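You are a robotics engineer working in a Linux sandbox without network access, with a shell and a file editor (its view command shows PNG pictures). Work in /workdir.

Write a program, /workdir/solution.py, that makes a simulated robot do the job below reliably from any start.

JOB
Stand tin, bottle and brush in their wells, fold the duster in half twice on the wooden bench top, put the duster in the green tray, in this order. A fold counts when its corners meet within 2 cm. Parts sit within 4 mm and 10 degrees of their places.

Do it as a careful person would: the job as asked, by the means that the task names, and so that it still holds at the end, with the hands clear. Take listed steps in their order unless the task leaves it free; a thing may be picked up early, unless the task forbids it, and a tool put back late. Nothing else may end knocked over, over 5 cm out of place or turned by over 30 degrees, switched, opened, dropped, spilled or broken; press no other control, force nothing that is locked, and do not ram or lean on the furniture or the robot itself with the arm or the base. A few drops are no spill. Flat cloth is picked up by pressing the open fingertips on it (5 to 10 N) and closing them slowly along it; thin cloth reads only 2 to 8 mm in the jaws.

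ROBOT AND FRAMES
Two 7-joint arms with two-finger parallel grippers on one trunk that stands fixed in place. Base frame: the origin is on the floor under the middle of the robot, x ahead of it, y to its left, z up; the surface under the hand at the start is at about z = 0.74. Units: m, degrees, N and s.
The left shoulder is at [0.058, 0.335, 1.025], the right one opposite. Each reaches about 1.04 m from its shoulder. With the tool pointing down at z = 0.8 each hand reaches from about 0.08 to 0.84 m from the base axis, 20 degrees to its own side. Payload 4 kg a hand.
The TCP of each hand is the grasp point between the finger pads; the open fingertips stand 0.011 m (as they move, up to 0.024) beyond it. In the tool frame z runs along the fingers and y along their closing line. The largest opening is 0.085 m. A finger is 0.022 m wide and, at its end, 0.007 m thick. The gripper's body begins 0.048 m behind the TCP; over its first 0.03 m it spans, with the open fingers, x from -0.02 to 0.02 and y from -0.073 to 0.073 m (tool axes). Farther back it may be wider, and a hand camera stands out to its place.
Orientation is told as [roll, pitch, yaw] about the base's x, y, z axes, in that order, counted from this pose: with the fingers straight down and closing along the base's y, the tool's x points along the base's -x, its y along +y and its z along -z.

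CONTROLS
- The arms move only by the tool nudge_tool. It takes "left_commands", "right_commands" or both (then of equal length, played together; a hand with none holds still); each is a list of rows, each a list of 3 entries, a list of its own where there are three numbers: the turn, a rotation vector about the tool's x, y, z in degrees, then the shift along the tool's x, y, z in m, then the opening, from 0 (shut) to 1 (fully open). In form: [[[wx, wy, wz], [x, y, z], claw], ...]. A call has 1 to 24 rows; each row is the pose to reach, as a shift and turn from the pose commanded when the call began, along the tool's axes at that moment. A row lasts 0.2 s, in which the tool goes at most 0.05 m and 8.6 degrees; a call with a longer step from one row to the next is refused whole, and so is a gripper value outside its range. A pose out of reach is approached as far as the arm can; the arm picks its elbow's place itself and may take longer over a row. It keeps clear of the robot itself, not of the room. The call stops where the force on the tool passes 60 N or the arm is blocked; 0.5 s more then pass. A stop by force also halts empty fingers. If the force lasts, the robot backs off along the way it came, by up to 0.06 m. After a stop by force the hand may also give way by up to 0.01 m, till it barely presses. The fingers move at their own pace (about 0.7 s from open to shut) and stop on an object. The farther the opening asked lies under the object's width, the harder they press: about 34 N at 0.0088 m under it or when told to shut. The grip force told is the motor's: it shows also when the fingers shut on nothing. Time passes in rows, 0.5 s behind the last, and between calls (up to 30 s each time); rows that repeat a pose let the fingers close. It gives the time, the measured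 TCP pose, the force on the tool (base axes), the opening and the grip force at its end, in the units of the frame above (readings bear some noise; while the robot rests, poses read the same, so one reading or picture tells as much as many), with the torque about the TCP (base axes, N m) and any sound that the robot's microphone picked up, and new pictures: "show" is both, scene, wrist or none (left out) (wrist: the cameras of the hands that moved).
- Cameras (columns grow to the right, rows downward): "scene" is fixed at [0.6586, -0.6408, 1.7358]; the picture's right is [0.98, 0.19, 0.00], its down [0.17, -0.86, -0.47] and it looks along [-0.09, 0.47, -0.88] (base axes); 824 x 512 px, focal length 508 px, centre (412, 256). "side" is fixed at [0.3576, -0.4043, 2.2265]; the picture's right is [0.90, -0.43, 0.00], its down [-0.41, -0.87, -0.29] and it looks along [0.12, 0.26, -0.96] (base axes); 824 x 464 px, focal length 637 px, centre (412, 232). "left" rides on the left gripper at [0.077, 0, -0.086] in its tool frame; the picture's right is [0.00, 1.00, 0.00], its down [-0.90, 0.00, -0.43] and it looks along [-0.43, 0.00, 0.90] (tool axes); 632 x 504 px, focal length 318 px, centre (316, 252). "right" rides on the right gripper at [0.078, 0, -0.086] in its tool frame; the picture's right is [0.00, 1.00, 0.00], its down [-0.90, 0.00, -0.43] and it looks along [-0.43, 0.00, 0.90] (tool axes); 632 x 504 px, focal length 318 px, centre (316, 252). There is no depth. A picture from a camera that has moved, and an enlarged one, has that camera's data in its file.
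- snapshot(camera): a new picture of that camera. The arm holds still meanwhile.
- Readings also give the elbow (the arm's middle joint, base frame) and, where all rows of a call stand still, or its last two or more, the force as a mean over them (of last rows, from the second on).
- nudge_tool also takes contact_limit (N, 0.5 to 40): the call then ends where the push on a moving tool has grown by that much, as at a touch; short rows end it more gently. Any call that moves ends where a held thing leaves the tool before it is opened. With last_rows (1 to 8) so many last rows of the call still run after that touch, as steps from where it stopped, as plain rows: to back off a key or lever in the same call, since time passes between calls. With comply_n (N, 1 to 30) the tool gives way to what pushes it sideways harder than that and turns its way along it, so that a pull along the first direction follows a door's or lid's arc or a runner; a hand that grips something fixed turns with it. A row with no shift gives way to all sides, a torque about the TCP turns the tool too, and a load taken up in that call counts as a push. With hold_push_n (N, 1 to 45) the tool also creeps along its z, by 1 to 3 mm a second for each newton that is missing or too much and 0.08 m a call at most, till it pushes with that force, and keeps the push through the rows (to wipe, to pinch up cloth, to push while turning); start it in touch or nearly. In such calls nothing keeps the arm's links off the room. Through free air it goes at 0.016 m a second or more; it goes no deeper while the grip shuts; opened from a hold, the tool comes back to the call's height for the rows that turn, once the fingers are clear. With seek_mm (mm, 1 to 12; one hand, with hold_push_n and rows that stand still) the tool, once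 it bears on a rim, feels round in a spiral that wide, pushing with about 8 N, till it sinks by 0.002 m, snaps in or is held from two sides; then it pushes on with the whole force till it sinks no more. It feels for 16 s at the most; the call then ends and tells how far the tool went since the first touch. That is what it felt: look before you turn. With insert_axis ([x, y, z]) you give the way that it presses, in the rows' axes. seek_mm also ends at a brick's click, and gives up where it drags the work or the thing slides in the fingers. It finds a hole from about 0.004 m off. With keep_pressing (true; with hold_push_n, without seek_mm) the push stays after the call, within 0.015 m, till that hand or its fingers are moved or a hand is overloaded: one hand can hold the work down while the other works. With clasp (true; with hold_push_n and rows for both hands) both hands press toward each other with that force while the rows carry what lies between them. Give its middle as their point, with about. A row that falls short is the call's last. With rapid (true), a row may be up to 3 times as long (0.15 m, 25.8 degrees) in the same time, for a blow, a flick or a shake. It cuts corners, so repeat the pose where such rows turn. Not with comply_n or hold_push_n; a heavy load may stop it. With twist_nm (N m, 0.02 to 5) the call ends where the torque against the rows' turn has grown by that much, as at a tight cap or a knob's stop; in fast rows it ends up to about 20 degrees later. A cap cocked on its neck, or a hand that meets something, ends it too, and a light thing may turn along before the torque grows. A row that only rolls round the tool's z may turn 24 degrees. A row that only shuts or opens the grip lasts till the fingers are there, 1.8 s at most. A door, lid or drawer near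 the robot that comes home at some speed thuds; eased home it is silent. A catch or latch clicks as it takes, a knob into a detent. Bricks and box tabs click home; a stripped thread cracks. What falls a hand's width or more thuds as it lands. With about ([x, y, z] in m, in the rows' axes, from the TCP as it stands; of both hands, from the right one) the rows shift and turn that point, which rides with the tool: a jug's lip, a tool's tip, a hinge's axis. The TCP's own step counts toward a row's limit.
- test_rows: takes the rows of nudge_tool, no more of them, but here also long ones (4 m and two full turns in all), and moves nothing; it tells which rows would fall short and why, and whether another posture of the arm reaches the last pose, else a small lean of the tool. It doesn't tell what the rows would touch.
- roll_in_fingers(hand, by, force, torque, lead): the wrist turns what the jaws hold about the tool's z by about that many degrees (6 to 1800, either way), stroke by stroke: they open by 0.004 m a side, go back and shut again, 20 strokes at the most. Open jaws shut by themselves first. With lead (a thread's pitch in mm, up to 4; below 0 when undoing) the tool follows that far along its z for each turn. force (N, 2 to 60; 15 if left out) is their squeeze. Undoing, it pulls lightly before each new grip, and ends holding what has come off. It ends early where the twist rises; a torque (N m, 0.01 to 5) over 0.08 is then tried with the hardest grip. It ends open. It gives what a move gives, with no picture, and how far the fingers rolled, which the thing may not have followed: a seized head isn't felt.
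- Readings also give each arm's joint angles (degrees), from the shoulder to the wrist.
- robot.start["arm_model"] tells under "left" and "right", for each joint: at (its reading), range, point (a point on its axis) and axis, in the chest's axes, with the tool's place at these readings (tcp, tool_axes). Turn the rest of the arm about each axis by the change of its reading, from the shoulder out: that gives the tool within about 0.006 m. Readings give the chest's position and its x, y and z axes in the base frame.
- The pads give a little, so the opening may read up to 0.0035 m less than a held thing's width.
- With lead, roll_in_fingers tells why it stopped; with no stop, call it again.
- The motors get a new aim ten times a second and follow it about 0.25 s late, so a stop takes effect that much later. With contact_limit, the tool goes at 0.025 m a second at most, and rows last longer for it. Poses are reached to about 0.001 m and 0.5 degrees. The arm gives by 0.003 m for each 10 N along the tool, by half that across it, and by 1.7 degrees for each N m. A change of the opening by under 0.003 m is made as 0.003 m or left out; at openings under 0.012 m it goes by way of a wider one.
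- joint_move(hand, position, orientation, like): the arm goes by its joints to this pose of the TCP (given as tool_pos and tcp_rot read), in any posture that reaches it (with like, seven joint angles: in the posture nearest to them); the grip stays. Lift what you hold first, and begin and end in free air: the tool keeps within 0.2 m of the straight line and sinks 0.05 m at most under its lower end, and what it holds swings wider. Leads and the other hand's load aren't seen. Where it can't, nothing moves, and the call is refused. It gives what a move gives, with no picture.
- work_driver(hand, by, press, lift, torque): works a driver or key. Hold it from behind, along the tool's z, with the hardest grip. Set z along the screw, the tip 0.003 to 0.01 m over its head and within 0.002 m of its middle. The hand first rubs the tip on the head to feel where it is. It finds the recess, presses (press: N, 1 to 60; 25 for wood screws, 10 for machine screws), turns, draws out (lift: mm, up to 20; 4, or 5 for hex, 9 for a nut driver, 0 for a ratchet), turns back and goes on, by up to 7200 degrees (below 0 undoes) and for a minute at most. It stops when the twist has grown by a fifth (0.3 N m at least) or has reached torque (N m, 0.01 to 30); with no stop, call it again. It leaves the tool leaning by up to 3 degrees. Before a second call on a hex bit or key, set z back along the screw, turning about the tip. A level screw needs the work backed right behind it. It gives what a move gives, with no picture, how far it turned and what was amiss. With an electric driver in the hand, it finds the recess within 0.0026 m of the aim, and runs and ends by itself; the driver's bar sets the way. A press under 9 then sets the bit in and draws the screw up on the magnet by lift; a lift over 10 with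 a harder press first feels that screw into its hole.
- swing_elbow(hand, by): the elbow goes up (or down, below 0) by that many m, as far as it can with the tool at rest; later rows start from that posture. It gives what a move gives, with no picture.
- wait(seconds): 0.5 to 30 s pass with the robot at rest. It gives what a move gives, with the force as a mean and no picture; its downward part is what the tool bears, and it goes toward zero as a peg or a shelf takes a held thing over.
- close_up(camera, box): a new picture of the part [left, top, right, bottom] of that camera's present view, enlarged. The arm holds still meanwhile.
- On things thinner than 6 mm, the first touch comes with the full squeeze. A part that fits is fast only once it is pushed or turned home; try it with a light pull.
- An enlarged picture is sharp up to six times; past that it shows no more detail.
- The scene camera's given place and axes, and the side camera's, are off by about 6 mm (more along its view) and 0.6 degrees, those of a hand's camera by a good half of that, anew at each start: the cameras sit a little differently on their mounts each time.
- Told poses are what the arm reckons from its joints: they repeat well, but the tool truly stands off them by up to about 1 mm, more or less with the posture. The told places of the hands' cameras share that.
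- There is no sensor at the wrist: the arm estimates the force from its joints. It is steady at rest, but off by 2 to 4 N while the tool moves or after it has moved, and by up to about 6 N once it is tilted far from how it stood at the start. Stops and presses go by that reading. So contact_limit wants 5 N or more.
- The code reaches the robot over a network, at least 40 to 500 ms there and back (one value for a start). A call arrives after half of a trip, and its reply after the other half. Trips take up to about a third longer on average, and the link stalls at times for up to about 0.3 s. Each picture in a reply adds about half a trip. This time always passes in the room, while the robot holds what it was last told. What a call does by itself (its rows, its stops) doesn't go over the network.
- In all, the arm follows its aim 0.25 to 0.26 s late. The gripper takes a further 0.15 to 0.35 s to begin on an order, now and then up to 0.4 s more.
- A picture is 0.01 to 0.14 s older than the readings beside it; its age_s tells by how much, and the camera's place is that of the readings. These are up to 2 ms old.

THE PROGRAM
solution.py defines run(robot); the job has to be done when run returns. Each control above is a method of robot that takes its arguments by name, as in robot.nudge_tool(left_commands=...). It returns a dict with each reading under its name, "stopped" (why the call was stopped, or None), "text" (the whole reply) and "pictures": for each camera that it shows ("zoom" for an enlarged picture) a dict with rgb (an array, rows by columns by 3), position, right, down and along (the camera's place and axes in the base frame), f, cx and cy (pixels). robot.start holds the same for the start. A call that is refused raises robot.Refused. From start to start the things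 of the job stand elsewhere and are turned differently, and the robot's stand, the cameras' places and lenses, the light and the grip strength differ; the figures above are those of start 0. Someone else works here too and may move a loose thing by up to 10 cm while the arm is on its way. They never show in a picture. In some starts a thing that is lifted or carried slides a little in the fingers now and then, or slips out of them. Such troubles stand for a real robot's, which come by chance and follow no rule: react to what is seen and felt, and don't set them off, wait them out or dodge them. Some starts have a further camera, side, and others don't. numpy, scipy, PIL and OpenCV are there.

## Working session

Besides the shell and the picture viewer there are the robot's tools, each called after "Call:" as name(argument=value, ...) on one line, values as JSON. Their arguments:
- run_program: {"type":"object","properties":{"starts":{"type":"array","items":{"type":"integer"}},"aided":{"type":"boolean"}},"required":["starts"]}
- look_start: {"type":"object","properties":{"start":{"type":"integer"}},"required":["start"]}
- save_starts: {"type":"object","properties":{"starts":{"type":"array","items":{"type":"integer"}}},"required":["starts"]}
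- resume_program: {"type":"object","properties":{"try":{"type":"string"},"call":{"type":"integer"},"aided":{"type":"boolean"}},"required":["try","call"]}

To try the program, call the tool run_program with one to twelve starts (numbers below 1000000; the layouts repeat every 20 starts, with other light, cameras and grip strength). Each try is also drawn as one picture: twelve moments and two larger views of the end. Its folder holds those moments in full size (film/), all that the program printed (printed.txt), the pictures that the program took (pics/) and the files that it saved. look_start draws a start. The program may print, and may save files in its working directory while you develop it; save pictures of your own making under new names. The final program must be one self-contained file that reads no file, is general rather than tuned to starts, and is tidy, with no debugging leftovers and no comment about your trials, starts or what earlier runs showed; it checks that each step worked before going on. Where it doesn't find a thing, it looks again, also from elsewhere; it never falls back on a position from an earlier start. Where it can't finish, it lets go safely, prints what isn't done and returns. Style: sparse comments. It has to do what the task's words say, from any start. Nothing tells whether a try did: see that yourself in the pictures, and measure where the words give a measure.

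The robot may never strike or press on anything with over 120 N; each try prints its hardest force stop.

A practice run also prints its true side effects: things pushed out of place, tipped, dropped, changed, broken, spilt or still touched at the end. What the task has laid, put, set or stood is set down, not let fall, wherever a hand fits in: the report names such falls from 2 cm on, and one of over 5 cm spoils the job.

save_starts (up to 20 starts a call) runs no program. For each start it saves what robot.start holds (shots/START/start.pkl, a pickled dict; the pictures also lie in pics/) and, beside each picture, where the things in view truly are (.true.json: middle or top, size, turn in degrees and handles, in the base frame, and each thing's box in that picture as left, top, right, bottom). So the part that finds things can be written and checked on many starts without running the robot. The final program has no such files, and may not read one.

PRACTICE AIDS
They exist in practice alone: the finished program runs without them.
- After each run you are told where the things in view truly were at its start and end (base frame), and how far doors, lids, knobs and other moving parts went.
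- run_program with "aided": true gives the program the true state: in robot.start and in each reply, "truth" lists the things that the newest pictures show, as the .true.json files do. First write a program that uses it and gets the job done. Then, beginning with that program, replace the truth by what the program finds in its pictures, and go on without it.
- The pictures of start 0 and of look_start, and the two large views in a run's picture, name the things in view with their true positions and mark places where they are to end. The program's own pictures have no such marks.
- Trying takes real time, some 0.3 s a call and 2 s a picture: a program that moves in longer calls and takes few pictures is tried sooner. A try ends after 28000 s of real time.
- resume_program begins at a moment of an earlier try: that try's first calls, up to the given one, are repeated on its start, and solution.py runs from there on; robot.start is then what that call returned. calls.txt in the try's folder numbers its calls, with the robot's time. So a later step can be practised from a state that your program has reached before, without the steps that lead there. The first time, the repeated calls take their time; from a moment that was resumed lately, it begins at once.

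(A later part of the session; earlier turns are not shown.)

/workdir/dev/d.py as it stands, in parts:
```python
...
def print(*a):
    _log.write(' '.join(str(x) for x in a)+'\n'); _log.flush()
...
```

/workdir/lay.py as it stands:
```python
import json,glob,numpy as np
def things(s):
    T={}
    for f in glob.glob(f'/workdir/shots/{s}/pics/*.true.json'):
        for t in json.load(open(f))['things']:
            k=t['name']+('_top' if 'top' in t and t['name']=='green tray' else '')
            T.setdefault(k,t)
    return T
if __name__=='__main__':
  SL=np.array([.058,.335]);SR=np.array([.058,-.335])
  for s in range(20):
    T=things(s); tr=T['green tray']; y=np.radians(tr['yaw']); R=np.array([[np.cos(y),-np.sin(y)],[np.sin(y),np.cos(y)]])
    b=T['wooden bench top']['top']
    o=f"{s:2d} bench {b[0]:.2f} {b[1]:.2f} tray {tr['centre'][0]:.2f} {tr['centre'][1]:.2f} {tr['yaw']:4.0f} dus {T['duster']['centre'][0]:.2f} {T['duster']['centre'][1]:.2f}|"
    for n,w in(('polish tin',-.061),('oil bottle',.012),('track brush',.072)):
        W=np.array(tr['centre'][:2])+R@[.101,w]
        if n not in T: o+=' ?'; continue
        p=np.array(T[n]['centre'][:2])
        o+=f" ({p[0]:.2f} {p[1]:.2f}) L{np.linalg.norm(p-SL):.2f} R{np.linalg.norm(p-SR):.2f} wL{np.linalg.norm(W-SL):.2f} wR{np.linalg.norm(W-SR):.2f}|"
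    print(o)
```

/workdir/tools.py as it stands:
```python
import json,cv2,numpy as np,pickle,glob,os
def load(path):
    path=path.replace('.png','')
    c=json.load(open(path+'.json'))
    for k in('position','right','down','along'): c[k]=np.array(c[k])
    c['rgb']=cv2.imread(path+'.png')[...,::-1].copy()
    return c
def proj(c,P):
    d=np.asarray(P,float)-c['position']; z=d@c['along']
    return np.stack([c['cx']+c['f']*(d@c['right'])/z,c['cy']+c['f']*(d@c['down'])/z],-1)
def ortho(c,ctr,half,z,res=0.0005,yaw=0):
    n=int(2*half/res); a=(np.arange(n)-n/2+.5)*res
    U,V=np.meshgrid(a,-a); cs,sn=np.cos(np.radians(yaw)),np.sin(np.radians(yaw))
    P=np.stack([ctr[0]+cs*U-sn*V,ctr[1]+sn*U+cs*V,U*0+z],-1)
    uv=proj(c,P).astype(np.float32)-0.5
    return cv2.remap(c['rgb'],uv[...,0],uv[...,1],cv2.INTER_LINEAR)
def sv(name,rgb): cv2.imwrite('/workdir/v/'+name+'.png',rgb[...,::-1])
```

View /workdir/runs/025_start182/film.png

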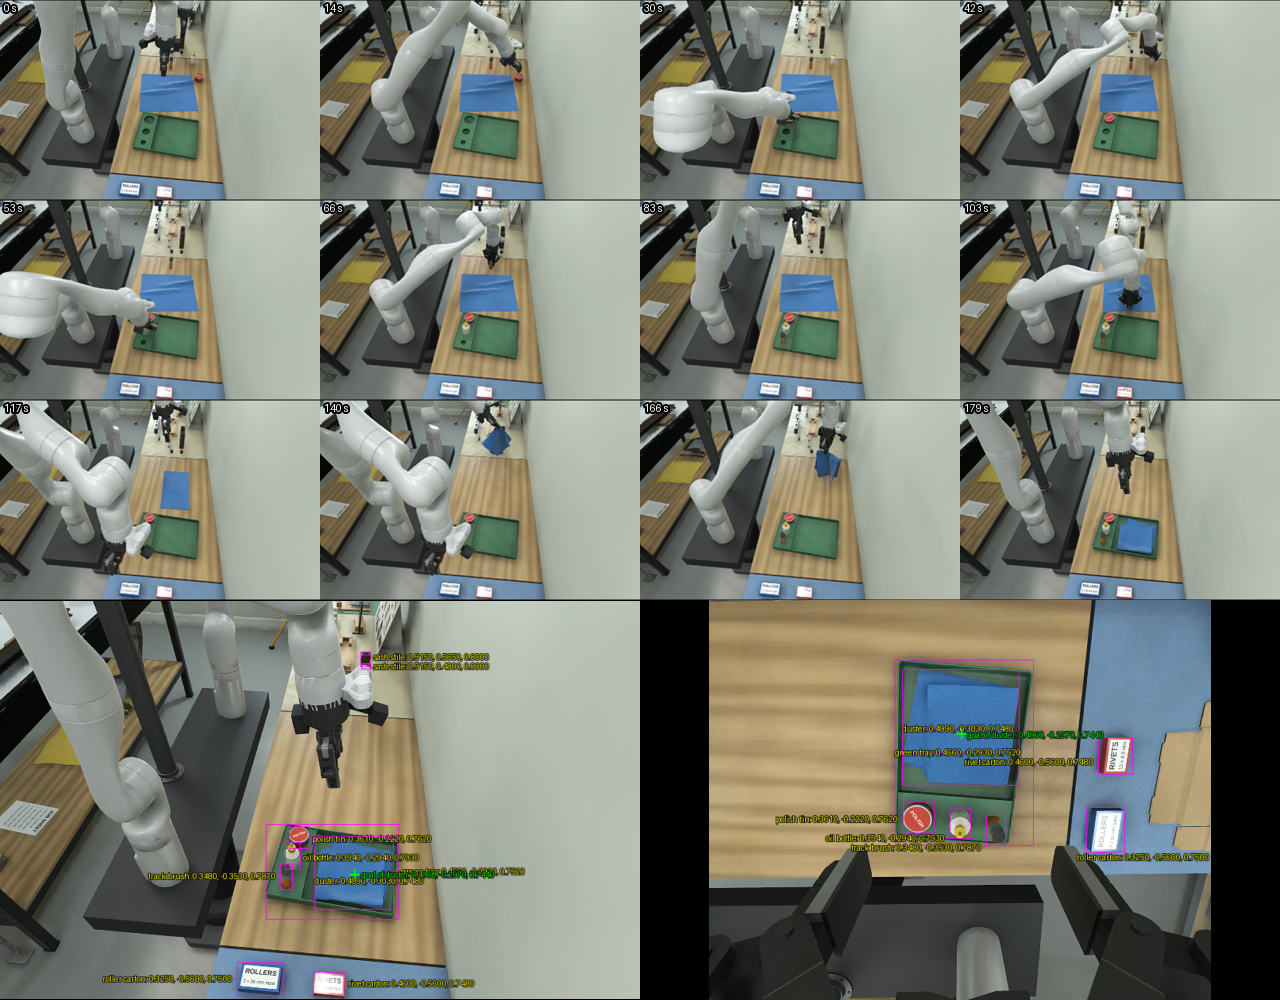

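```bash
cd /workdir; wc -l dev/*; for i in 2 3 4 5 6 7; do echo "#### e$i"; cat dev/e$i.py | cut -c1-200 | head -60; done
```

```text
   113 dev/base.py
   183 dev/c.py
   185 dev/c_old.py
    53 dev/d.py
    25 dev/e1.py
    38 dev/e10.py
    39 dev/e11.py
    28 dev/e12.py
    30 dev/e13.py
    19 dev/e2.py
    41 dev/e3.py
    39 dev/e4.py
    40 dev/e5.py
    27 dev/e6.py
    23 dev/e7.py
    17 dev/e8.py
    26 dev/e9.py
   246 dev/f.py
   401 dev/j.py
   144 dev/m.py
     8 dev/r1.py
     8 dev/r2.py
    22 dev/r3.py
     9 dev/r4.py
     9 dev/res.py
   121 dev/v.py
   119 dev/x.py
  2013 total
#### e2
def run(robot):
    b = Bot(robot)
    d = next(t for t in robot.start['truth'] if t['name']=='duster')
    C = np.array(d['own_corners'])
    c = C[1]; u = (C[2]-C[1])/np.linalg.norm(C[2]-C[1]); v = (C[0]-C[1])/np.linalg.norm(C[0]-C[1])
    p = c+0.03*u+0.035*v
    R = ori(0)
    b.go('right', ([p[0],p[1],0.80], R, 0.5)); b.show('right'); b.snap('right')
    b.go('right', ([p[0],p[1],0.74], R, 0.5), step=0.005, contact_limit=6); b.show('right')
    b.snap('right')
    r=b.go('right', *[(None,None,g) for g in np.linspace(0.5,0.5,5)], hold_push_n=7); b.show('right'); print(r['text'][-300:])
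    r=b.go('right', *[(None,None,g) for g in list(np.linspace(0.5,0,12))+[0,0]], hold_push_n=7); b.show('right'); print(r['text'][-300:])
    b.snap('right')
    q,_=b.pose('right')
    b.go('right', (q+[0,0.005,0.04],), step=0.01); b.show('right'); b.snap('right')
    c=b.snap('scene'); uu,vv=proj(c,q); b.zoom('scene',[uu-80,vv-50,uu+80,vv+50])
    b.go('right', (q+[0,0.05,0.12],), step=0.02); b.show('right'); b.snap('right'); print(b.thing('duster'))
    b.zoom('scene',[uu-120,vv-100,uu+120,vv+50]); b.snap('left')
    b.save()
#### e3
def run(robot):
    import time
    b = Bot(robot); k = variant()//20
    w, out, tilt = [(0.035,0.008,0),(0.035,0.008,45),(0.04,-0.008,0),(0.04,-0.008,45)][k%4]
    C = np.array(b.thing('duster')['own_corners']); C[:,2]=0.74
    Z=np.array([0,0,1.])
    src={'left':C[3],'right':C[2]}; dst={'left':C[0],'right':C[1]}
    side=unit(C[3]-C[2]); d=unit(C[0]+C[1]-C[2]-C[3])
    ins={'left':-side*0.02,'right':side*0.02}
    yaw=np.degrees(np.arctan2(-d[1],-d[0]))
    R={'left':ori(yaw+90),'right':ori(yaw-90)}
    H=('left','right')
    P={h:src[h]+ins[h]+d*(out+w/2) for h in H}
    b.play({h:b.path(h,[(P[h]+Z*0.14,R[h],w/0.085),(P[h]+Z*0.03,)]) for h in H})
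    for h in H: b.show(h)
    b.play({h:b.path(h,[(P[h]+Z*0.025,None,None,4)]) for h in H}, hold_push_n=7)
    for h in H: b.show(h)
    b.snap('right')
    def closing(h):
        p,r=b.pose(h); n=10
        return [(p+d*w/2*min(1,i/n),r,w/0.085*max(0,1-i/n)) for i in range(1,n+4)]
    b.play({h:closing(h) for h in H}, hold_push_n=7)
    for h in H: b.show(h)
    b.snap('right'); print(b.thing('duster'))
    s=out+w
    E={h:dst[h]+ins[h]-d*s for h in H}
    ax=np.cross(Z,d)
    def arc(h,ts):
        p0=A[h]; pts=[]
        for t in ts:
            p=p0+(E[h]+Z*0.032-p0)*(1-np.cos(np.pi*t))/2+Z*0.085*np.sin(np.pi*t)
            pts.append((p,turn(ax,tilt*t)@R[h],0))
        return pts
    A={h:b.pose(h)[0] for h in H}
    b.play({h:arc(h,np.linspace(0,1,25)[1:]) for h in H})
    for h in H: b.show(h)
    b.snap('right'); b.snap('left'); print(b.thing('duster')); scene_zoom(b,(C[0]+C[1])/2,0.22)
    b.play({h:b.path(h,[(None,None,0.3)]) for h in H})
    b.snap('right'); print(b.thing('duster'))
    b.play({h:b.path(h,[(b.pose(h)[0]+Z*0.03+d*0.04,),(b.pose(h)[0]+Z*0.16+d*0.04,R[h],1)],step=0.02) for h in H})
    b.snap('right'); b.snap('left'); print(b.thing('duster')); scene_zoom(b,(C[0]+C[1])/2,0.22)
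#### e4
def run(robot):
    b = Bot(robot); k = variant()//20
    # phi, a, b, w, pitch0, pitch1
    V=[(0,0.020,0.015,0.030,0,0),(0,0.014,0.012,0.025,0,0),(90,0.004,0.036,0.03,0,0),(45,0.022,0.022,0.04,0,0),(90,0.008,0.022,0.032,0,0),(45,0.015,0.015,0.032,0,0)]
    phi,a,bb,w,t0,t1 = V[k%len(V)]
    C = np.array(b.thing('duster')['own_corners']); C[:,2]=0.74
    src={'left':C[3],'right':C[2]}; dst={'left':C[0],'right':C[1]}
    side=unit(C[3]-C[2]); d=unit(C[0]+C[1]-C[2]-C[3]); side=unit(side-d*(side@d))
    inn={'left':-side,'right':side}
    yaw=np.degrees(np.arctan2(-d[1],-d[0]))
    R={'left':ori(yaw+90-phi),'right':ori(yaw-90+phi)}
    H=('left','right')
    cd={h:d*np.cos(np.radians(phi))+inn[h]*np.sin(np.radians(phi)) for h in H}
    P={h:src[h]+inn[h]*bb+d*a-cd[h]*w/2 for h in H}
    b.play({h:b.path(h,[(P[h]+Z*0.14,R[h],w/0.085),(P[h]+Z*0.03,)]) for h in H})
    b.play({h:b.path(h,[(P[h]+Z*0.025,None,None,4)]) for h in H}, hold_push_n=7)
    for h in H: b.show(h)
    def closing(h):
        p,r=b.pose(h); n=10
        return [(p+cd[h]*w/2*min(1,i/n),r,w/0.085*max(0,1-i/n)) for i in range(1,n+4)]
    b.play({h:closing(h) for h in H}, hold_push_n=7)
    for h in H: b.show(h)
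    b.snap('right'); dus(b,'pinched')
    E={h:dst[h]+inn[h]*bb-d*a for h in H}
    ax=np.cross(Z,d)
    def arc(h,ts):
        p0=A[h]; pts=[]
        for t in ts:
            p=p0+(E[h]+Z*0.034-p0)*(1-np.cos(np.pi*t))/2+Z*0.085*np.sin(np.pi*t)
            pts.append((p,R[h],0))
        return pts
    A={h:b.pose(h)[0] for h in H}
    b.play({h:arc(h,np.linspace(0,1,25)[1:]) for h in H})
    for h in H: b.show(h)
    b.snap('right'); dus(b,'over')
    b.play({h:b.path(h,[(None,None,0.3)]) for h in H})
    b.snap('right'); dus(b,'opened')
    b.play({h:b.path(h,[(b.pose(h)[0]+Z*0.01+d*0.04,),(b.pose(h)[0]+Z*0.06,ori(yaw),1)],step=0.02) for h in H})
    b.snap('right'); b.snap('left'); dus(b,'end')
#### e5
L=0.315
def run(robot):
    b = Bot(robot); k = variant()//20
    V=[(0.045,0.04),(0.036,0.045),(0.021,0.032),(0.055,0.04),(0.028,0.045),(0.015,0.03)]
    s,w = V[k%len(V)]
    C = np.array(b.thing('duster')['own_corners']); C[:,2]=0.74
    src={'left':C[3],'right':C[2]}; dst={'left':C[0],'right':C[1]}
    side=unit(C[0]-C[1]); d=np.cross(Z,side)
    inn={'left':-side,'right':side}
    yaw=np.degrees(np.arctan2(-d[1],-d[0]))
    sg={'left':1,'right':-1}
    H=('left','right')
    R={h:ori(yaw+sg[h]*45) for h in H}
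    cd={h:unit(d+inn[h]) for h in H}
    P={h:src[h]+cd[h]*(s-w/2) for h in H}
    b.play({h:b.path(h,[(P[h]+Z*0.14,R[h],w/0.085),(P[h]+Z*0.03,)]) for h in H})
    b.play({h:b.path(h,[(P[h]+Z*0.025,None,None,4)]) for h in H}, hold_push_n=7)
    def closing(h):
        p,r=b.pose(h); n=10
        return [(p+cd[h]*w/2*min(1,i/n),r,w/0.085*max(0,1-i/n)) for i in range(1,n+4)]
    b.play({h:closing(h) for h in H}, hold_push_n=7)
    for h in H: b.show(h)
    dus(b,'pinched')
    b.zoom('right',[216,200,416,360]); b.zoom('left',[216,200,416,360])
    E={h:dst[h]+unit(inn[h]-d)*s for h in H}
    def arc(h,ts):
        p0=A[h]; pts=[]
        for t in ts:
            u=(1-np.cos(np.pi*t))/2
            p=p0+(E[h]+Z*0.034-p0)*u+Z*0.085*np.sin(np.pi*t)
            pts.append((p,ori(yaw+sg[h]*(45+90*u)),0))
        return pts
    A={h:b.pose(h)[0] for h in H}
    b.play({h:arc(h,np.linspace(0,1,25)[1:]) for h in H})
    for h in H: b.show(h)
    b.snap('right'); dus(b,'over')
    b.play({h:b.path(h,[(None,None,0.5)]) for h in H})
    b.snap('right'); dus(b,'opened')
    b.play({h:b.path(h,[(b.pose(h)[0]+Z*0.04,),(dst[h]+inn[h]*0.02-d*0.08+Z*0.12,ori(yaw),1)],step=0.02) for h in H})
    b.snap('right'); b.snap('left'); dus(b,'end')
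#### e6
L=0.315
def run(robot):
    b = Bot(robot); k = variant()//20
    w,ins,drag = [(0.04,0.02,0.03),(0.06,0.02,0.03),(0.05,0.03,0.015)][k%3]
    C = np.array(b.thing('duster')['own_corners']); C[:,2]=0.74
    mid={'left':(C[3]+C[0])/2,'right':(C[2]+C[1])/2}
    side=unit(mid['left']-mid['right']); d=np.cross(Z,side)
    inn={'left':-side,'right':side}
    yaw=np.degrees(np.arctan2(-d[1],-d[0]))
    sg={'left':1,'right':-1}
    R={h:ori(yaw+sg[h]*90) for h in H}
    P={h:mid[h]+inn[h]*ins for h in H}
    pinch(b,P,R,w)
    dus(b,'pinched'); b.snap('right')
    c=(mid['left']+mid['right'])/2
    Q={h:c-inn[h]*(L/2-ins) for h in H}
    hang=L/2-w/2+0.024
    b.play({h:b.path(h,[(Q[h]+Z*(hang+0.015),)],step=0.02) for h in H})
    b.play({h:b.path(h,[(Q[h]+Z*(hang+0.015)+d*0.06,)],step=0.015) for h in H})
    b.snap('right'); dus(b,'hang'); scene_zoom(b,c+Z*0.05,0.25)
    run_=hang-0.034+0.015
    b.play({h:b.path(h,[(Q[h]+Z*0.036+d*(0.06-run_-0.015),),(Q[h]+Z*0.036+d*(0.06-run_-0.015-drag),)],step=0.015) for h in H})
    b.snap('right'); dus(b,'laid')
    b.play({h:b.path(h,[(None,None,0.5)]) for h in H})
    dus(b,'opened')
    b.play({h:b.path(h,[(b.pose(h)[0]+Z*0.05-d*0.02,),(c-inn[h]*0.14+Z*0.14,ori(yaw),1)],step=0.03) for h in H})
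    b.snap('right'); b.snap('left'); dus(b,'end'); print(b.thing('duster')['corners'])
#### e7
L=0.315
def run(robot):
    b = Bot(robot); b.snap('scene')
    w=0.044
    C = np.array(b.thing('duster')['corners']); C[:,2]=0.74
    c=C.mean(0)
    side=unit(C[0]+C[3]-C[1]-C[2]); d=np.cross(Z,side)
    yaw=np.degrees(np.arctan2(-d[1],-d[0]))
    h='right'
    b.go('left',([0.45,0.3,0.9],ori(-20,-20)))
    P=c+d*0.005
    pinch(b,{h:P},{h:ori(yaw)},w)
    dus(b,'pinched'); b.snap('right'); b.snap('left')
    hang=L/2-w/2+0.024
    b.go(h,(P+Z*(hang+0.025),),step=0.02)
    b.go(h,(P+Z*(hang+0.025)+side*0.08,),step=0.015)
    b.snap('right'); dus(b,'hang'); scene_zoom(b,c+Z*0.05,0.25); b.snap('left')
    b.go(h,(P+Z*(hang-0.03)+side*0.0,),(P+Z*0.04-side*0.10,),(P+Z*0.04-side*0.12,),step=0.015)
    b.snap('right'); dus(b,'laid'); print(widths(b))
    b.go(h,(None,None,0.5))
    dus(b,'opened')
    b.go(h,(b.pose(h)[0]+Z*0.05-side*0.02,),(c-side*0.04+Z*0.14,ori(yaw),1),step=0.03)
    b.snap('right'); dus(b,'end'); print(b.thing('duster')['corners']);scene_zoom(b,c,0.2)
```

```bash
cd /workdir; for i in 8 9 12 13; do echo "#### e$i"; cat dev/e$i.py | cut -c1-200 | head -40; done; for d in runs/01[2-9]* runs/02[0-4]*; do [ -f $d/log.txt ] && { echo "== $d"; grep -e ridge -e 'seen \[1' -e 'hang' -e 'scoop' $d/log.txt | cut -c1-150 | head -8; }; done | head -150
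```

```text
#### e8
def run(robot):
    b = Bot(robot)
    h='right'
    b.go('left',([0.40,0.40,0.95],ori(0,-20)))
    C = np.array(b.thing('duster')['corners']); C[:,2]=0.74
    side=unit(C[0]+C[3]-C[1]-C[2]); d=np.cross(Z,side)   # d toward robot
    def test(tag,inner,c,w,**kw):
        wd=epinch(b,h,inner,c,w,**kw); p,_=b.pose(h); dus(b,'  ')
        b.go(h,(p+Z*0.02,),step=0.012); print(tag,'width',wd,b.last[h+'_width'])
        b.zoom('right',[166,150,466,390])
        b.go(h,(p+Z*0.003,),step=0.012)
        b.go(h,(None,None,w/0.085+.1,3),(p+Z*0.07,))
    test('open edge soft',C[1]+side*0.09-d*0.014,side,0.044,keep=0)
    test('open edge hard',C[1]+side*0.27-d*0.014,side,0.044,keep=0,push=25)
    test('short end s34',C[1]-d*0.11+side*0.034,side,0.044)
    test('middle hard',C[1]-d*0.10+side*0.22,side,0.044,keep=0,push=25)
    b.go(h,(C.mean(0)+Z*0.2,ori(5),1)); b.snap('right')
#### e9
L=0.315
def run(robot):
    b = Bot(robot)
    h='right'
    b.go('left',([0.40,0.33,0.90],ori(-25,-30)))
    C = np.array(b.thing('duster')['corners']); C[:,2]=0.74
    side=unit(C[0]+C[3]-C[1]-C[2]); d=np.cross(Z,side)   # d toward robot
    w=0.044
    wd=epinch(b,h,(C[2]+C[3])/2+d*0.012+side*w/2,side,w,keep=0,push=10); p,_=b.pose(h); dus(b,f'seed {wd}')
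    b.go(h,(p+Z*0.05+d*0.01,),step=0.012); dus(b,'lifted'); b.snap('right')
    b.go(h,(p+Z*0.008+d*0.01,),step=0.012)
    b.go(h,(None,None,0.4,3),(p+Z*0.07,)); dus(b,'released'); b.snap('right')
    C = np.array(b.thing('duster')['corners']); C[:,2]=0.74
    c=C.mean(0)
    w=0.05
    wd=epinch(b,h,c+d*0.005+side*w/2,side,w,keep=0,push=10); p,_=b.pose(h); dus(b,f'pinch {wd}')
    P=p.copy(); P[2]=0.74
    hang=L/2-w/2+0.024
    b.go(h,(P+Z*(hang+0.04),),step=0.02)
    b.go(h,(P+Z*(hang+0.04)+side*0.12,),step=0.015)
    b.snap('right'); dus(b,'hang'); b.snap('left')
    b.go(h,(P+Z*(hang-0.02)+side*0.04,),(P+Z*0.04-side*0.08,),(P+Z*0.04-side*0.11,),step=0.015)
    b.snap('right'); dus(b,'laid'); print(widths(b))
    b.go(h,(None,None,0.5))
    b.go(h,(b.pose(h)[0]+Z*0.05-side*0.02,),(c-side*0.04+Z*0.14-d*0.03,ori(5),1),step=0.03)
    b.snap('right'); dus(b,'end'); print(b.thing('duster')['corners'])
#### e12
def run(robot):
    a=Arms(robot); k=variant()%6
    tray=thing(a,'green tray')
    fold1(a,[0.52,0.05])
    h='right'
    off,tilt,st,under=[(0.079,40,40,0.006),(0.06,40,40,0.012),(0.045,40,50,0.008),(0.06,25,30,0.006),(0.06,50,50,0.012),(0.079,50,45,0.016)][k]
    print('VARIANT',off,tilt,st,under)
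    crease=seed(a,h)
    Q=Pose(at(crease-X*(0.16-off),BENCH+0.029),-180,gap=0.05)
    a.move(h,Q.moved(Z*0.05),Q); a.snap('right')
    a.move(h,*[Q.but(gap=g) for g in (0.03,0.015,0,0,0)]); dus(a,'pinch2')
    p=a.pose(h)
    a.move(h,p.but(p=at(p.p,BENCH+0.21)),step=0.02)
    lay(a,h,np.array([0.52,0.02,0]),Y,-180,tilt,BENCH,pic='left')
    a.move(h,Pose([0.55,0.08,0.90],-180)); a.snap('right'); O=dus(a,'fold2')
    C=np.array(thing(a,'duster')['corners']); print(C.tolist()); C[:,2]=BENCH
    S=C[np.argsort(C[:,1])[:2]]; S=S[np.argsort(S[:,0])]
    along=unit(S[1]-S[0]); inward=np.cross(Z,along)
    yaw=fit_yaw(a,h,S[0],bearing(inward)+90,360)
    scoop(a,h,S[0]+along*off,inward,yaw,st,under=under); dus(a,'scooped')
    p=a.pose(h)
    p=p.but(p=at(p.p+inward*0.09,BENCH+0.21),lean=(0,0,0))
    a.move(h,p,step=0.02)
    tx=heading(tray['yaw']); ctr=at(np.array(tray['centre'])-tx*0.04,0.744)
    back=heading(tray['yaw']+90)
    lay(a,h,ctr-back*0.078-tx*(0.079-off),back,p.yaw+wrap(bearing(back)-bearing(inward)),min(tilt,40),0.744,pic='left')
    a.move(h,Pose(at(ctr+X*0.03,0.92),-180))
    a.snap('right'); dus(a,'end'); print(thing(a,'duster')['corners'],ctr)
#### e13
def run(robot):
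    a=Arms(robot); k=variant()%6
    tray=thing(a,'green tray'); d=thing(a,'duster')
    low,off,zp,tilt,low2=[(0.028,0.05,0.034,40,0.008),(0.028,0.05,0.037,40,0.008),(0.030,0.04,0.034,40,0.008),(0.027,0.06,0.036,45,0.008),(0.028,0.035,0.034,35,0.008),(0.030,0.05,0.034,30,0.007)][k]
    print('VARIANT',low,off,zp,tilt,low2,d['own_corners'])
    yc=d['centre'][1]
    fold1(a,[0.52,yc],low=low)
    h='right'
    crease=seed(a,h)
    Q=Pose(at(crease-X*(0.16-off),BENCH+zp),-180,gap=0.05)
    a.move(h,Q.moved(Z*0.05),Q); a.snap('right')
    a.move(h,*[Q.but(gap=g) for g in (0.03,0.015,0,0,0)]); dus(a,'pinch2')
    p=a.pose(h)
    a.move(h,p.but(p=at(p.p,BENCH+0.21)),step=0.02)
    lay(a,h,np.array([0.50,yc-0.03,0]),Y,-180,tilt,BENCH,low=low2)
    a.move(h,Pose([0.55,yc+0.03,0.90],-180)); a.snap('right'); O=dus(a,'fold2')
    C=np.array(thing(a,'duster')['corners']); print(C.tolist()); C[:,2]=BENCH
    S=C[np.argsort(C[:,1])[:2]]; S=S[np.argsort(S[:,0])]
    along=unit(S[1]-S[0]); inward=np.cross(Z,along)
    yaw=fit_yaw(a,h,S[0],bearing(inward)+90,360)
    off=0.06
    scoop(a,h,S[0]+along*off,inward,yaw,40,under=0.009)
    p=a.pose(h)
    p=p.but(p=at(p.p+inward*0.09,BENCH+0.21),lean=(0,0,0))
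    a.move(h,p,step=0.02)
    tx=heading(tray['yaw']); ctr=at(np.array(tray['centre'])-tx*0.04,0.744)
    back=heading(90+wrap(tray['yaw'],180))
    lay(a,h,ctr-back*0.078-np.cross(back,Z)*(0.079-off),back,p.yaw+wrap(bearing(back)-bearing(inward)),min(tilt,40),0.744,low=low2+0.001)
    a.move(h,Pose(at(ctr+X*0.03,0.92),-180))
    a.snap('right'); dus(a,'end')
== runs/012_start112
49s hang (520 76 54) (530 40 53) (564 63 42) (509 62 58) top 259 | 03: 18 12: 42 01: 37 23: 57 02: 47 13: 31 w 0.0853 0.0035
52s hang2 (352 176 63) (375 160 62) (383 201 48) (355 156 67) top 268 | 03: 21 12: 44 01: 28 23: 56 02: 43 13: 21 w 0.0853 0.0035
== runs/012_start12
41s hang (502 253 1) (573 77 1) (582 115 240) (484 173 1) top 259 | 03: 82 12: 242 01: 190 23: 265 02: 287 13: 131 w 0.0852 0.0024
44s hang2 (481 263 1) (470 133 16) (426 238 248) (431 186 1) top 267 | 03: 92 12: 258 01: 131 23: 252 02: 254 13: 67 w 0.0852 0.0024
== runs/012_start32
44s hang (571 50 41) (572 43 41) (584 49 40) (576 49 43) top 256 | 03: 5 12: 13 01: 7 23: 9 02: 13 13: 7 w 0.0851 0.004
47s hang2 (404 195 49) (410 192 49) (413 205 48) (408 199 51) top 264 | 03: 6 12: 13 01: 7 23: 8 02: 13 13: 8 w 0.0851 0.004
== runs/012_start52
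48s hang (502 72 49) (497 37 49) (515 34 39) (515 44 42) top 246 | 03: 32 12: 21 01: 35 23: 10 02: 41 13: 21 w 0.0853 0.0036
51s hang2 (353 148 56) (372 127 57) (388 134 48) (380 141 51) top 254 | 03: 28 12: 20 01: 28 23: 11 02: 39 13: 17 w 0.0853 0.0031
== runs/012_start72
50s hang (462 56 48) (472 24 45) (474 41 41) (475 45 43) top 213 | 03: 18 12: 18 01: 34 23: 5 02: 20 13: 21 w 0.0851 0.0037
== runs/012_start92
62s hang (474 47 31) (491 28 31) (489 35 24) (488 47 25) top 202 | 03: 15 12: 10 01: 25 23: 12 02: 20 13: 20 w 0.0852 0.004
== runs/013_start112
57s hang (515 63 62) (586 7 81) (611 22 55) (552 63 36) top 263 | 03: 45 12: 39 01: 92 23: 74 02: 105 13: 79 w 0.0853 0.0032
82s hang (482 73 52) (533 79 66) (568 117 18) (516 117 17) top 228 | 03: 66 12: 71 01: 53 23: 52 02: 102 13: 64 w 0.0853 0.0027
== runs/013_start12
46s hang (535 67 47) (569 40 65) (621 53 38) (564 64 23) top 251 | 03: 38 12: 60 01: 47 23: 60 02: 88 13: 49 w 0.0849 0.0036
66s hang (491 126 56) (528 86 54) (559 122 1) (519 118 2) top 209 | 03: 61 12: 71 01: 55 23: 40 02: 88 13: 62 w 0.0849 0.0024
== runs/013_start32
47s hang (562 73 59) (547 38 61) (553 49 30) (574 76 43) top 262 | 03: 20 12: 33 01: 38 23: 37 02: 39 13: 50 w 0.0848 0.0036
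68s hang (468 131 89) (485 68 77) (473 102 48) (478 130 60) top 268 | 03: 31 12: 46 01: 66 23: 31 02: 50 13: 65 w 0.0848 0.0032
== runs/013_start52
41s hang (561 92 47) (540 33 66) (597 119 239) (497 125 107) top 260 | 03: 94 12: 201 01: 65 23: 166 02: 197 13: 110 w 0.0853 0.0036
63s hang (539 203 106) (500 119 48) (579 153 1) (536 139 164) top 199 | 03: 86 12: 98 01: 109 23: 169 02: 123 13: 123 w 0.0853 0.0044
== runs/013_start72
40s hang (534 58 50) (570 39 62) (584 47 33) (532 51 30) top 254 | 03: 21 12: 33 01: 42 23: 52 02: 54 13: 51 w 0.0851 0.0037
60s hang (467 102 84) (495 104 89) (509 130 62) (469 102 59) top 279 | 03: 25 12: 40 01: 29 23: 49 02: 55 13: 40 w 0.0851 0.0064
== runs/013_start92
44s hang (558 84 49) (535 11 73) (560 18 46) (570 47 31) top 254 | 03: 43 12: 37 01: 80 23: 34 02: 66 13: 65 w 0.0852 0.0032
65s hang (539 78 21) (573 51 60) (501 129 1) (503 162 5) top 201 | 03: 93 12: 121 01: 58 23: 33 02: 67 13: 142 w 0.0852 0.0016
== runs/014_start112
18s hang1 (359 212 30) (371 -106 28) (376 -108 29) (372 207 31) top 187 | 03: 14 12: 5 01: 318 23: 315 02: 320 13: 313 w 0.0025 0.0025
41s hang (538 84 38) (553 33 55) (594 61 46) (561 70 37) top 255 | 03: 27 12: 50 01: 56 23: 35 02: 61 13: 42 w 0.0853 0.0045
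68s hang (487 124 106) (514 132 41) (509 157 60) (487 132 87) top 229 | 03: 21 12: 32 01: 71 23: 43 02: 61 13: 53 w 0.0853 0.01
== runs/014_start12
15s hang1 (365 212 28) (365 -107 29) (381 -109 29) (385 205 31) top 188 | 03: 21 12: 16 01: 319 23: 314 02: 321 13: 313 w 0.0024 0.0024
42s hang (572 43 47) (571 36 45) (580 39 43) (577 42 48) top 261 | 03: 5 12: 10 01: 7 23: 7 02: 10 13: 9 w 0.0852 0.0039
62s hang (469 124 91) (514 87 47) (503 96 52) (488 126 63) top 212 | 03: 34 12: 15 01: 73 23: 35 02: 59 13: 50 w 0.0852 0.012
== runs/014_start32
22s hang1 (352 213 32) (370 -105 29) (377 -108 29) (374 207 32) top 188 | 03: 23 12: 8 01: 319 23: 315 02: 322 13: 312 w 0.0023 0.0023
46s hang (590 37 49) (592 29 46) (603 35 45) (600 36 49) top 259 | 03: 10 12: 13 01: 9 23: 5 02: 14 13: 11 w 0.0848 0.0036
68s hang (504 102 74) (485 95 69) (510 97 60) (518 102 68) top 277 | 03: 15 12: 27 01: 21 23: 12 02: 16 13: 34 w 0.0851 0.0036
== runs/014_start52
16s hang1 (364 212 24) (360 -107 24) (376 -109 23) (383 206 27) top 182 | 03: 20 12: 16 01: 319 23: 315 02: 321 13: 314 w 0.0023 0.0023
38s hang (564 56 36) (577 37 48) (592 44 45) (573 47 41) top 259 | 03: 14 12: 17 01: 26 23: 20 02: 32 13: 13 w 0.0853 0.0117
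60s hang (465 112 88) (487 129 61) (481 127 60) (473 123 67) top 224 | 03: 25 12: 6 01: 39 23: 11 02: 36 13: 16 w 0.0853 0.0039
== runs/014_start72
15s hang1 (362 212 35) (355 -105 42) (374 -108 34) (389 200 26) top 176 | 03: 31 12: 21 01: 317 23: 308 02: 320 13: 307 w 0.0023 0.0028
41s hang (556 67 41) (588 45 59) (600 57 56) (558 65 42) top 253 | 03: 3 12: 17 01: 43 23: 45 02: 48 13: 40 w 0.0851 0.008
63s hang (478 132 91) (501 126 92) (533 155 120) (485 130 86) top 287 | 03: 9 12: 51 01: 24 23: 64 02: 66 13: 18 w 0.0851 0.0069
== runs/014_start92
16s hang1 (355 211 32) (382 -107 28) (390 -110 29) (371 205 31) top 172 | 03: 17 12: 9 01: 319 23: 316 02: 323 13: 312 w 0.0036 0.0036
40s hang (549 70 40) (534 19 49) (624 51 53) (559 57 39) top 255 | 03: 16 12: 96 01: 54 23: 67 02: 78 13: 47 w 0.0852 0.0036
64s hang (445 175 109) (461 105 103) (509 197 117) (458 158 97) top 288 | 03: 25 12: 105 01: 72 23: 67 02: 68 13: 53 w 0.0852 0.0044
== runs/015_start112
18s hang1 (363 213 30) (369 -106 28) (381 -107 28) (380 207 33) top 188 | 03: 18 12: 12 01: 319 23: 314 02: 321 13: 313 w 0.0025 0.0025
61s hang (468 204 32) (491 184 33) (479 191 24) (480 195 28) top 207 | 03: 16 12: 17 01: 30 23: 6 02: 19 13: 16 w 0.0853 0.0047
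scoop 0.0047 5.2 [-0.5, 1.3, 0.9]
83s scooped (464 183 3) (495 171 1) (482 187 1) (479 188 4) top 26 | 03: 16 12: 21 01: 33 23: 4 02: 19 13: 24 w 0.0853 0.0047
89s hang (507 -123 31) (510 -133 35) (517 -126 25) (521 -119 26) top 198 | 03: 15 12: 14 01: 11 23: 8 02: 12 13: 20 w 0.0853 0.0045
== runs/015_start12
15s hang1 (366 213 29) (359 -106 29) (371 -108 29) (382 207 33) top 187 | 03: 18 12: 12 01: 319 23: 315 02: 321 13: 314 w 0.0024 0.0024
51s hang (476 193 37) (475 180 42) (478 192 36) (486 198 38) top 207 | 03: 11 12: 14 01: 14 23: 10 02: 2 13: 21 w 0.0852 0.0051
scoop 0.0057 2.7 [1.6, 2.2, 1.1]
68s scooped (469 168 6) (470 154 2) (476 170 4) (479 170 6) top 27 | 03: 10 12: 17 01: 15 23: 4 02: 8 13: 19 w 0.0852 0.0057
73s hang (517 -117 38) (517 -144 40) (516 -138 31) (521 -124 31) top 201 | 03: 11 12: 11 01: 27 23: 15 02: 22 13: 22 w 0.0852 0.0039
== runs/015_start32
17s hang1 (364 211 29) (360 -107 28) (368 -110 28) (382 206 32) top 188 | 03: 19 12: 9 01: 318 23: 316 02: 321 13: 314 w 0.0023 0.0023
54s hang (461 211 41) (478 188 40) (476 202 32) (479 203 32) top 201 | 03: 22 12: 16 01: 29 23: 3 02: 20 13: 17 w 0.0851 0.0032
scoop 0.0049 4.7 [0.1, -0.9, -2.1]
71s scooped (461 167 1) (473 150 1) (473 156 3) (472 154 6) top 21 | 03: 18 12: 6 01: 21 23: 4 02: 16 13: 6 w 0.0851 0.0049
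76s hang (490 -92 40) (495 -106 39) (499 -97 34) (502 -93 35) top 201 | 03: 13 12: 11 01: 15 23: 5 02: 12 13: 15 w 0.0851 0.0043
== runs/015_start52
16s hang1 (365 212 30) (357 -106 30) (370 -109 29) (380 207 33) top 188 | 03: 16 12: 13 01: 318 23: 316 02: 321 13: 314 w 0.0023 0.0023
53s hang (475 200 41) (487 189 40) (481 195 36) (489 195 36) top 201 | 03: 16 12: 9 01: 16 23: 8 02: 9 13: 7 w 0.0853 0.0044
scoop 0.0029 24.8 [1.9, 2.2, 3.6]
71s scooped (477 172 6) (486 167 1) (482 175 3) (491 176 7) top 21 | 03: 15 12: 9 01: 11 23: 10 02: 7 13: 12 w 0.0853 0.0029
77s hang (498 -79 36) (496 -92 39) (495 -84 33) (500 -81 34) top 197 | 03: 3 12: 10 01: 13 23: 6 02: 7 13: 13 w 0.0853 0.0029
== runs/015_start72
16s hang1 (354 211 30) (364 -107 29) (377 -110 29) (373 206 31) top 187 | 03: 20 12: 13 01: 318 23: 316 02: 322 13: 313 w 0.0023 0.0023
54s hang (466 210 39) (479 199 38) (477 203 30) (481 203 31) top 201 | 03: 18 12: 9 01: 17 23: 4 02: 16 13: 8 w 0.0851 0.0032
scoop 0.0039 34.0 [0.3, 2.2, 4.6]
70s scooped (465 171 7) (473 159 1) (472 174 2) (476 175 5) top 28 | 03: 12 12: 15 01: 16 23: 5 02: 9 13: 17 w 0.0851 0.0039
75s hang (493 -94 41) (491 -120 43) (494 -106 34) (502 -93 35) top 203 | 03: 11 12: 17 01: 26 23: 15 02: 14 13: 30 w 0.0851 0.0037
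== runs/015_start92
15s hang1 (356 211 29) (356 -108 30) (378 -109 28) (372 206 30) top 187 | 03: 17 12: 22 01: 319 23: 315 02: 321 13: 314 w 0.0024 0.0024
50s hang (463 203 54) (472 192 51) (472 195 51) (473 199 53) top 210 | 03: 11 12: 3 01: 15 23: 5 02: 12 13: 7 w 0.0852 0.0036
scoop 0.0028 26.8 [-2.9, 0.6, 0.7]
70s scooped (469 156 3) (490 154 1) (490 155 2) (479 156 1) top 25 | 03: 10 12: 1 01: 21 23: 11 02: 21 13: 11 w 0.0852 0.0028
75s hang (498 -112 42) (504 -123 40) (515 -121 38) (509 -121 43) top 205 | 03: 14 12: 11 01: 13 23: 8 02: 20 13: 6 w 0.0852 0.0024
== runs/016_start0
15s hang1 (357 172 31) (379 -145 27) (390 -148 28) (382 168 32) top 188 | 03: 25 12: 11 01: 318 23: 316 02: 322 13: 313 w 0.0023 0.0023
50s hang (466 216 35) (476 202 34) (474 206 28) (481 208 29) top 199 | 03: 18 12: 7 01: 17 23: 7 02: 15 13: 9 w 0.0853 0.0029
scoop 0.0036 33.6 [1.2, -0.2, 0.6]
70s hang (532 -109 41) (528 -139 47) (535 -116 33) (542 -115 34) top 198 | 03: 14 12: 28 01: 31 23: 7 02: 11 13: 31 w 0.0853 0.0031
== runs/016_start117
13s hang1 (362 222 29) (381 -97 28) (388 -98 29) (380 216 31) top 188 | 03: 19 12: 7 01: 320 23: 314 02: 321 13: 313 w 0.0023 0.0023
53s hang (464 217 45) (469 198 37) (463 209 14) (468 214 46) top 202 | 03: 5 12: 26 01: 21 23: 33 02: 32 13: 18 w 0.0851 0.0023
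scoop 0.0043 10.2 [-0.4, -0.9, 3.9]
74s hang (505 -120 43) (488 -152 48) (488 -140 24) (508 -121 46) top 200 | 03: 4 12: 27 01: 37 23: 35 02: 32 13: 37 w 0.0851 0.004
== runs/016_start29
20s hang1 (357 123 31) (374 -196 28) (383 -198 28) (369 116 30) top 187 | 03: 14 12: 9 01: 319 23: 314 02: 322 13: 312 w 0.0029 0.0023
59s hang (473 174 33) (474 160 34) (475 163 27) (482 166 28) top 198 | 03: 13 12: 8 01: 14 23: 8 02: 13 13: 12 w 0.0852 0.0029
scoop 0.0036 27.7 [1.6, 0.2, -0.6]
83s hang (353 -257 35) (356 -276 37) (350 -269 30) (354 -260 32) top 197 | 03: 4 12: 12 01: 19 23: 10 02: 13 13: 17 w 0.0852 0.0032
== runs/016_start59
16s hang1 (371 212 29) (367 -107 28) (384 -109 27) (385 206 33) top 188 | 03: 16 12: 17 01: 319 23: 315 02: 321 13: 314 w 0.0023 0.0023
58s hang (467 207 38) (464 196 39) (476 198 30) (481 197 32) top 198 | 03: 18 12: 15 01: 11 23: 5 02: 15 13: 18 w 0.0853 0.0036
scoop 0.0036 35.4 [1.3, 1.5, 0.9]
80s hang (385 -145 40) (381 -161 39) (387 -150 35) (389 -146 37) top 199 | 03: 5 12: 13 01: 17 23: 5 02: 7 13: 17 w 0.0853 0.0036
== runs/016_start63
16s hang1 (375 239 28) (388 -79 27) (394 -81 28) (393 234 32) top 187 | 03: 19 12: 6 01: 318 23: 315 02: 321 13: 313 w 0.0024 0.0024
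44s hang (453 207 33) (461 199 33) (461 206 27) (473 212 27) top 199 | 03: 21 12: 9 01: 11 23: 13 02: 10 13: 19 w 0.0852 0.0036
scoop 0.0044 32.1 [0.4, 2.3, 3.5]
67s hang (481 -125 54) (485 -142 50) (491 -132 42) (503 -130 41) top 205 | 03: 26 12: 14 01: 18 23: 12 02: 17 13: 23 w 0.0852 0.0041
== runs/016_start98
20s hang1 (355 172 32) (363 -146 29) (375 -149 29) (378 166 32) top 188 | 03: 24 12: 12 01: 318 23: 315 02: 322 13: 312 w 0.0024 0.0027
61s hang (482 179 41) (503 164 38) (456 32 1) (451 203 1) top 199 | 03: 56 12: 145 01: 26 23: 171 02: 155 13: 75 w 0.0848 0.0024
scoop 0.0053 2.9 [-1.3, 1.2, 1.7]
85s hang (671 -213 50) (695 -208 52) (622 -207 154) (638 -183 1) top 208 | 03: 66 12: 125 01: 25 23: 156 02: 115 13: 80 w 0.0848 0.0032
== runs/018_start140
STOP stopped in row 6 (right hand): the force on the tool changed by as much as was asked; the commanded pose now lies on the row's line, as far along
STOP stopped in row 6 (right hand): the force on the tool changed by as much as was asked; the commanded pose now lies on the row's line, as far along
== runs/018_start143
STOP stopped in row 6 (right hand): the force on the tool changed by as much as was asked; the commanded pose now lies on the row's line, as far along
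== runs/018_start147
== runs/018_start151
== runs/018_start153
STOP stopped in row 6 (right hand): the force on the tool changed by as much as was asked; the commanded pose now lies on the row's line, as far along
== runs/018_start158
STOP stopped in row 6 (right hand): the force on the tool changed by as much as was asked; the commanded pose now lies on the row's line, as far along
STOP stopped in row 6 (right hand): the force on the tool changed by as much as was asked; the commanded pose now lies on the row's line, as far along
== runs/019_start140
122s seen [158.9 322.1] 0.98 yaw0 top12 D 10 5 | 319 318 | 321 316
152s ridge w85.3/2.7
158s hang None w85.3/2.7 top208 D 6 31 | 12 33 | 36 6 (-1 6 11) (2 -5 6) (-5 -3 -24) (3 2 8)
169s seen [147.8 188. ] 0.79 yaw-4 top59 D 4 37 | 11 33 | 31 7 (-4 -6 3) (5 -11 -2) (-1 25 -1) (-1 -8 1)
174s seen [147.1 187.8] 0.79 yaw-5 top59 D 4 37 | 11 33 | 31 7 (-4 -6 3) (5 -11 -2) (-1 25 -1) (-1 -8 1)
183s scoop w85.3/2.4
189s hang None w85.3/2.4 top199 D 11 37 | 11 34 | 35 14 (-1 8 7) (-8 0 10) (2 -6 -25) (6 -1 8)
== runs/019_start153
== runs/019_start165
== runs/019_start166
173s seen [159.1 321.5] 0.97 yaw-0 top12 D 10 5 | 319 318 | 321 316
201s ridge w85.3/4.7
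207s hang None w85.3/4.7 top198 D 18 8 | 13 4 | 15 10 (-10 2 5) (0 -5 1) (3 1 -3) (7 1 -2)
```

```bash
cd /workdir; cat ld.py mk.sh lg.sh; python3 - <<'E'
import json,glob,numpy as np
for s in range(20):
    T={}
    for f in sorted(glob.glob(f'shots/{s}/**/*.true.json',recursive=True)):
        d=json.load(open(f)); d=d if isinstance(d,list) else d.get('things',d)
        for t in d: T[t['name']]=t
    g=T['green tray']; du=T['duster']
    print(s,'tray',np.round(g['centre'][:2],3),round(g['yaw']),'duster',np.round(du['centre'][:2],3),*[(n[:8],np.round(T[n]['centre'][:2],2).tolist()) for n in('polish tin','oil bottle','track brush') if n in T])
print(T.keys())
E
```

```text
import pickle,os,json,glob,time,sys
from tools import load,sv
from lay import things
def use(*files):
    g={}
    exec(compile(''.join(open('/workdir/dev/'+f).read() for f in files),'cat','exec'),g); return g
class R:
    def __init__(s,n): s.start=pickle.load(open(f'/workdir/shots/{n}/start.pkl','rb'))
STARTS=sorted(int(x) for x in os.listdir('/workdir/shots'))
#!/bin/bash
cd /workdir; cat "$@" > solution.py; python3 -m py_compile solution.py
#!/bin/bash
# logs of the newest run
cd /workdir; date; n=$(ls runs | tail -1 | cut -d_ -f1)
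for d in $(ls -d runs/${n}_start* | sort -t t -k3 -n); do echo == $d; grep -v -e '^  ' -e '^$' -e Traceback "${@}" $d/log.txt | cut -c1-420; doneTraceback (most recent call last):
  File "<stdin>", line 8, in <module>
KeyError: 'centre'
```

```bash
cd /workdir; cat lay.py; python3 - <<'E'
from lay import things
import numpy as np
for s in range(20):
    T=things(s)
    if s==0: print({k:list(v) for k,v in T.items()})
E
```

```text
import json,glob,numpy as np
def things(s):
    T={}
    for f in glob.glob(f'/workdir/shots/{s}/pics/*.true.json'):
        for t in json.load(open(f))['things']:
            k=t['name']+('_top' if 'top' in t and t['name']=='green tray' else '')
            T.setdefault(k,t)
    return T
if __name__=='__main__':
  SL=np.array([.058,.335]);SR=np.array([.058,-.335])
  for s in range(20):
    T=things(s); tr=T['green tray']; y=np.radians(tr['yaw']); R=np.array([[np.cos(y),-np.sin(y)],[np.sin(y),np.cos(y)]])
    b=T['wooden bench top']['top']
    o=f"{s:2d} bench {b[0]:.2f} {b[1]:.2f} tray {tr['centre'][0]:.2f} {tr['centre'][1]:.2f} {tr['yaw']:4.0f} dus {T['duster']['centre'][0]:.2f} {T['duster']['centre'][1]:.2f}|"
    for n,w in(('polish tin',-.061),('oil bottle',.012),('track brush',.072)):
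        W=np.array(tr['centre'][:2])+R@[.101,w]
        if n not in T: o+=' ?'; continue
        p=np.array(T[n]['centre'][:2])
        o+=f" ({p[0]:.2f} {p[1]:.2f}) L{np.linalg.norm(p-SL):.2f} R{np.linalg.norm(p-SR):.2f} wL{np.linalg.norm(W-SL):.2f} wR{np.linalg.norm(W-SR):.2f}|"
    print(o)
{'green tray': ['name', 'centre', 'size', 'yaw', 'tilt', 'foot_top_z', 'box'], 'polish tin': ['name', 'centre', 'size', 'yaw', 'tilt', 'foot_top_z', 'box'], 'oil bottle': ['name', 'centre', 'size', 'yaw', 'tilt', 'foot_top_z', 'box'], 'track brush': ['name', 'centre', 'size', 'yaw', 'tilt', 'foot_top_z', 'box'], 'duster': ['name', 'centre', 'corners', 'top_z', 'own_corners', 'lies_open', 'box'], 'wooden bench top': ['name', 'top', 'size', 'yaw'], 'green tray_top': ['name', 'top', 'size', 'yaw'], 'guide block': ['name', 'centre', 'size', 'yaw', 'tilt', 'foot_top_z', 'box'], 'sash stile': ['name', 'centre', 'size', 'yaw', 'tilt', 'foot_top_z', 'box'], 'sash roller': ['name', 'centre', 'size', 'yaw', 'tilt', 'foot_top_z'], 'roller carton': ['name', 'centre', 'size', 'yaw', 'tilt', 'foot_top_z', 'box'], 'rivet carton': ['name', 'centre', 'size', 'yaw', 'tilt', 'foot_top_z', 'box']}
```

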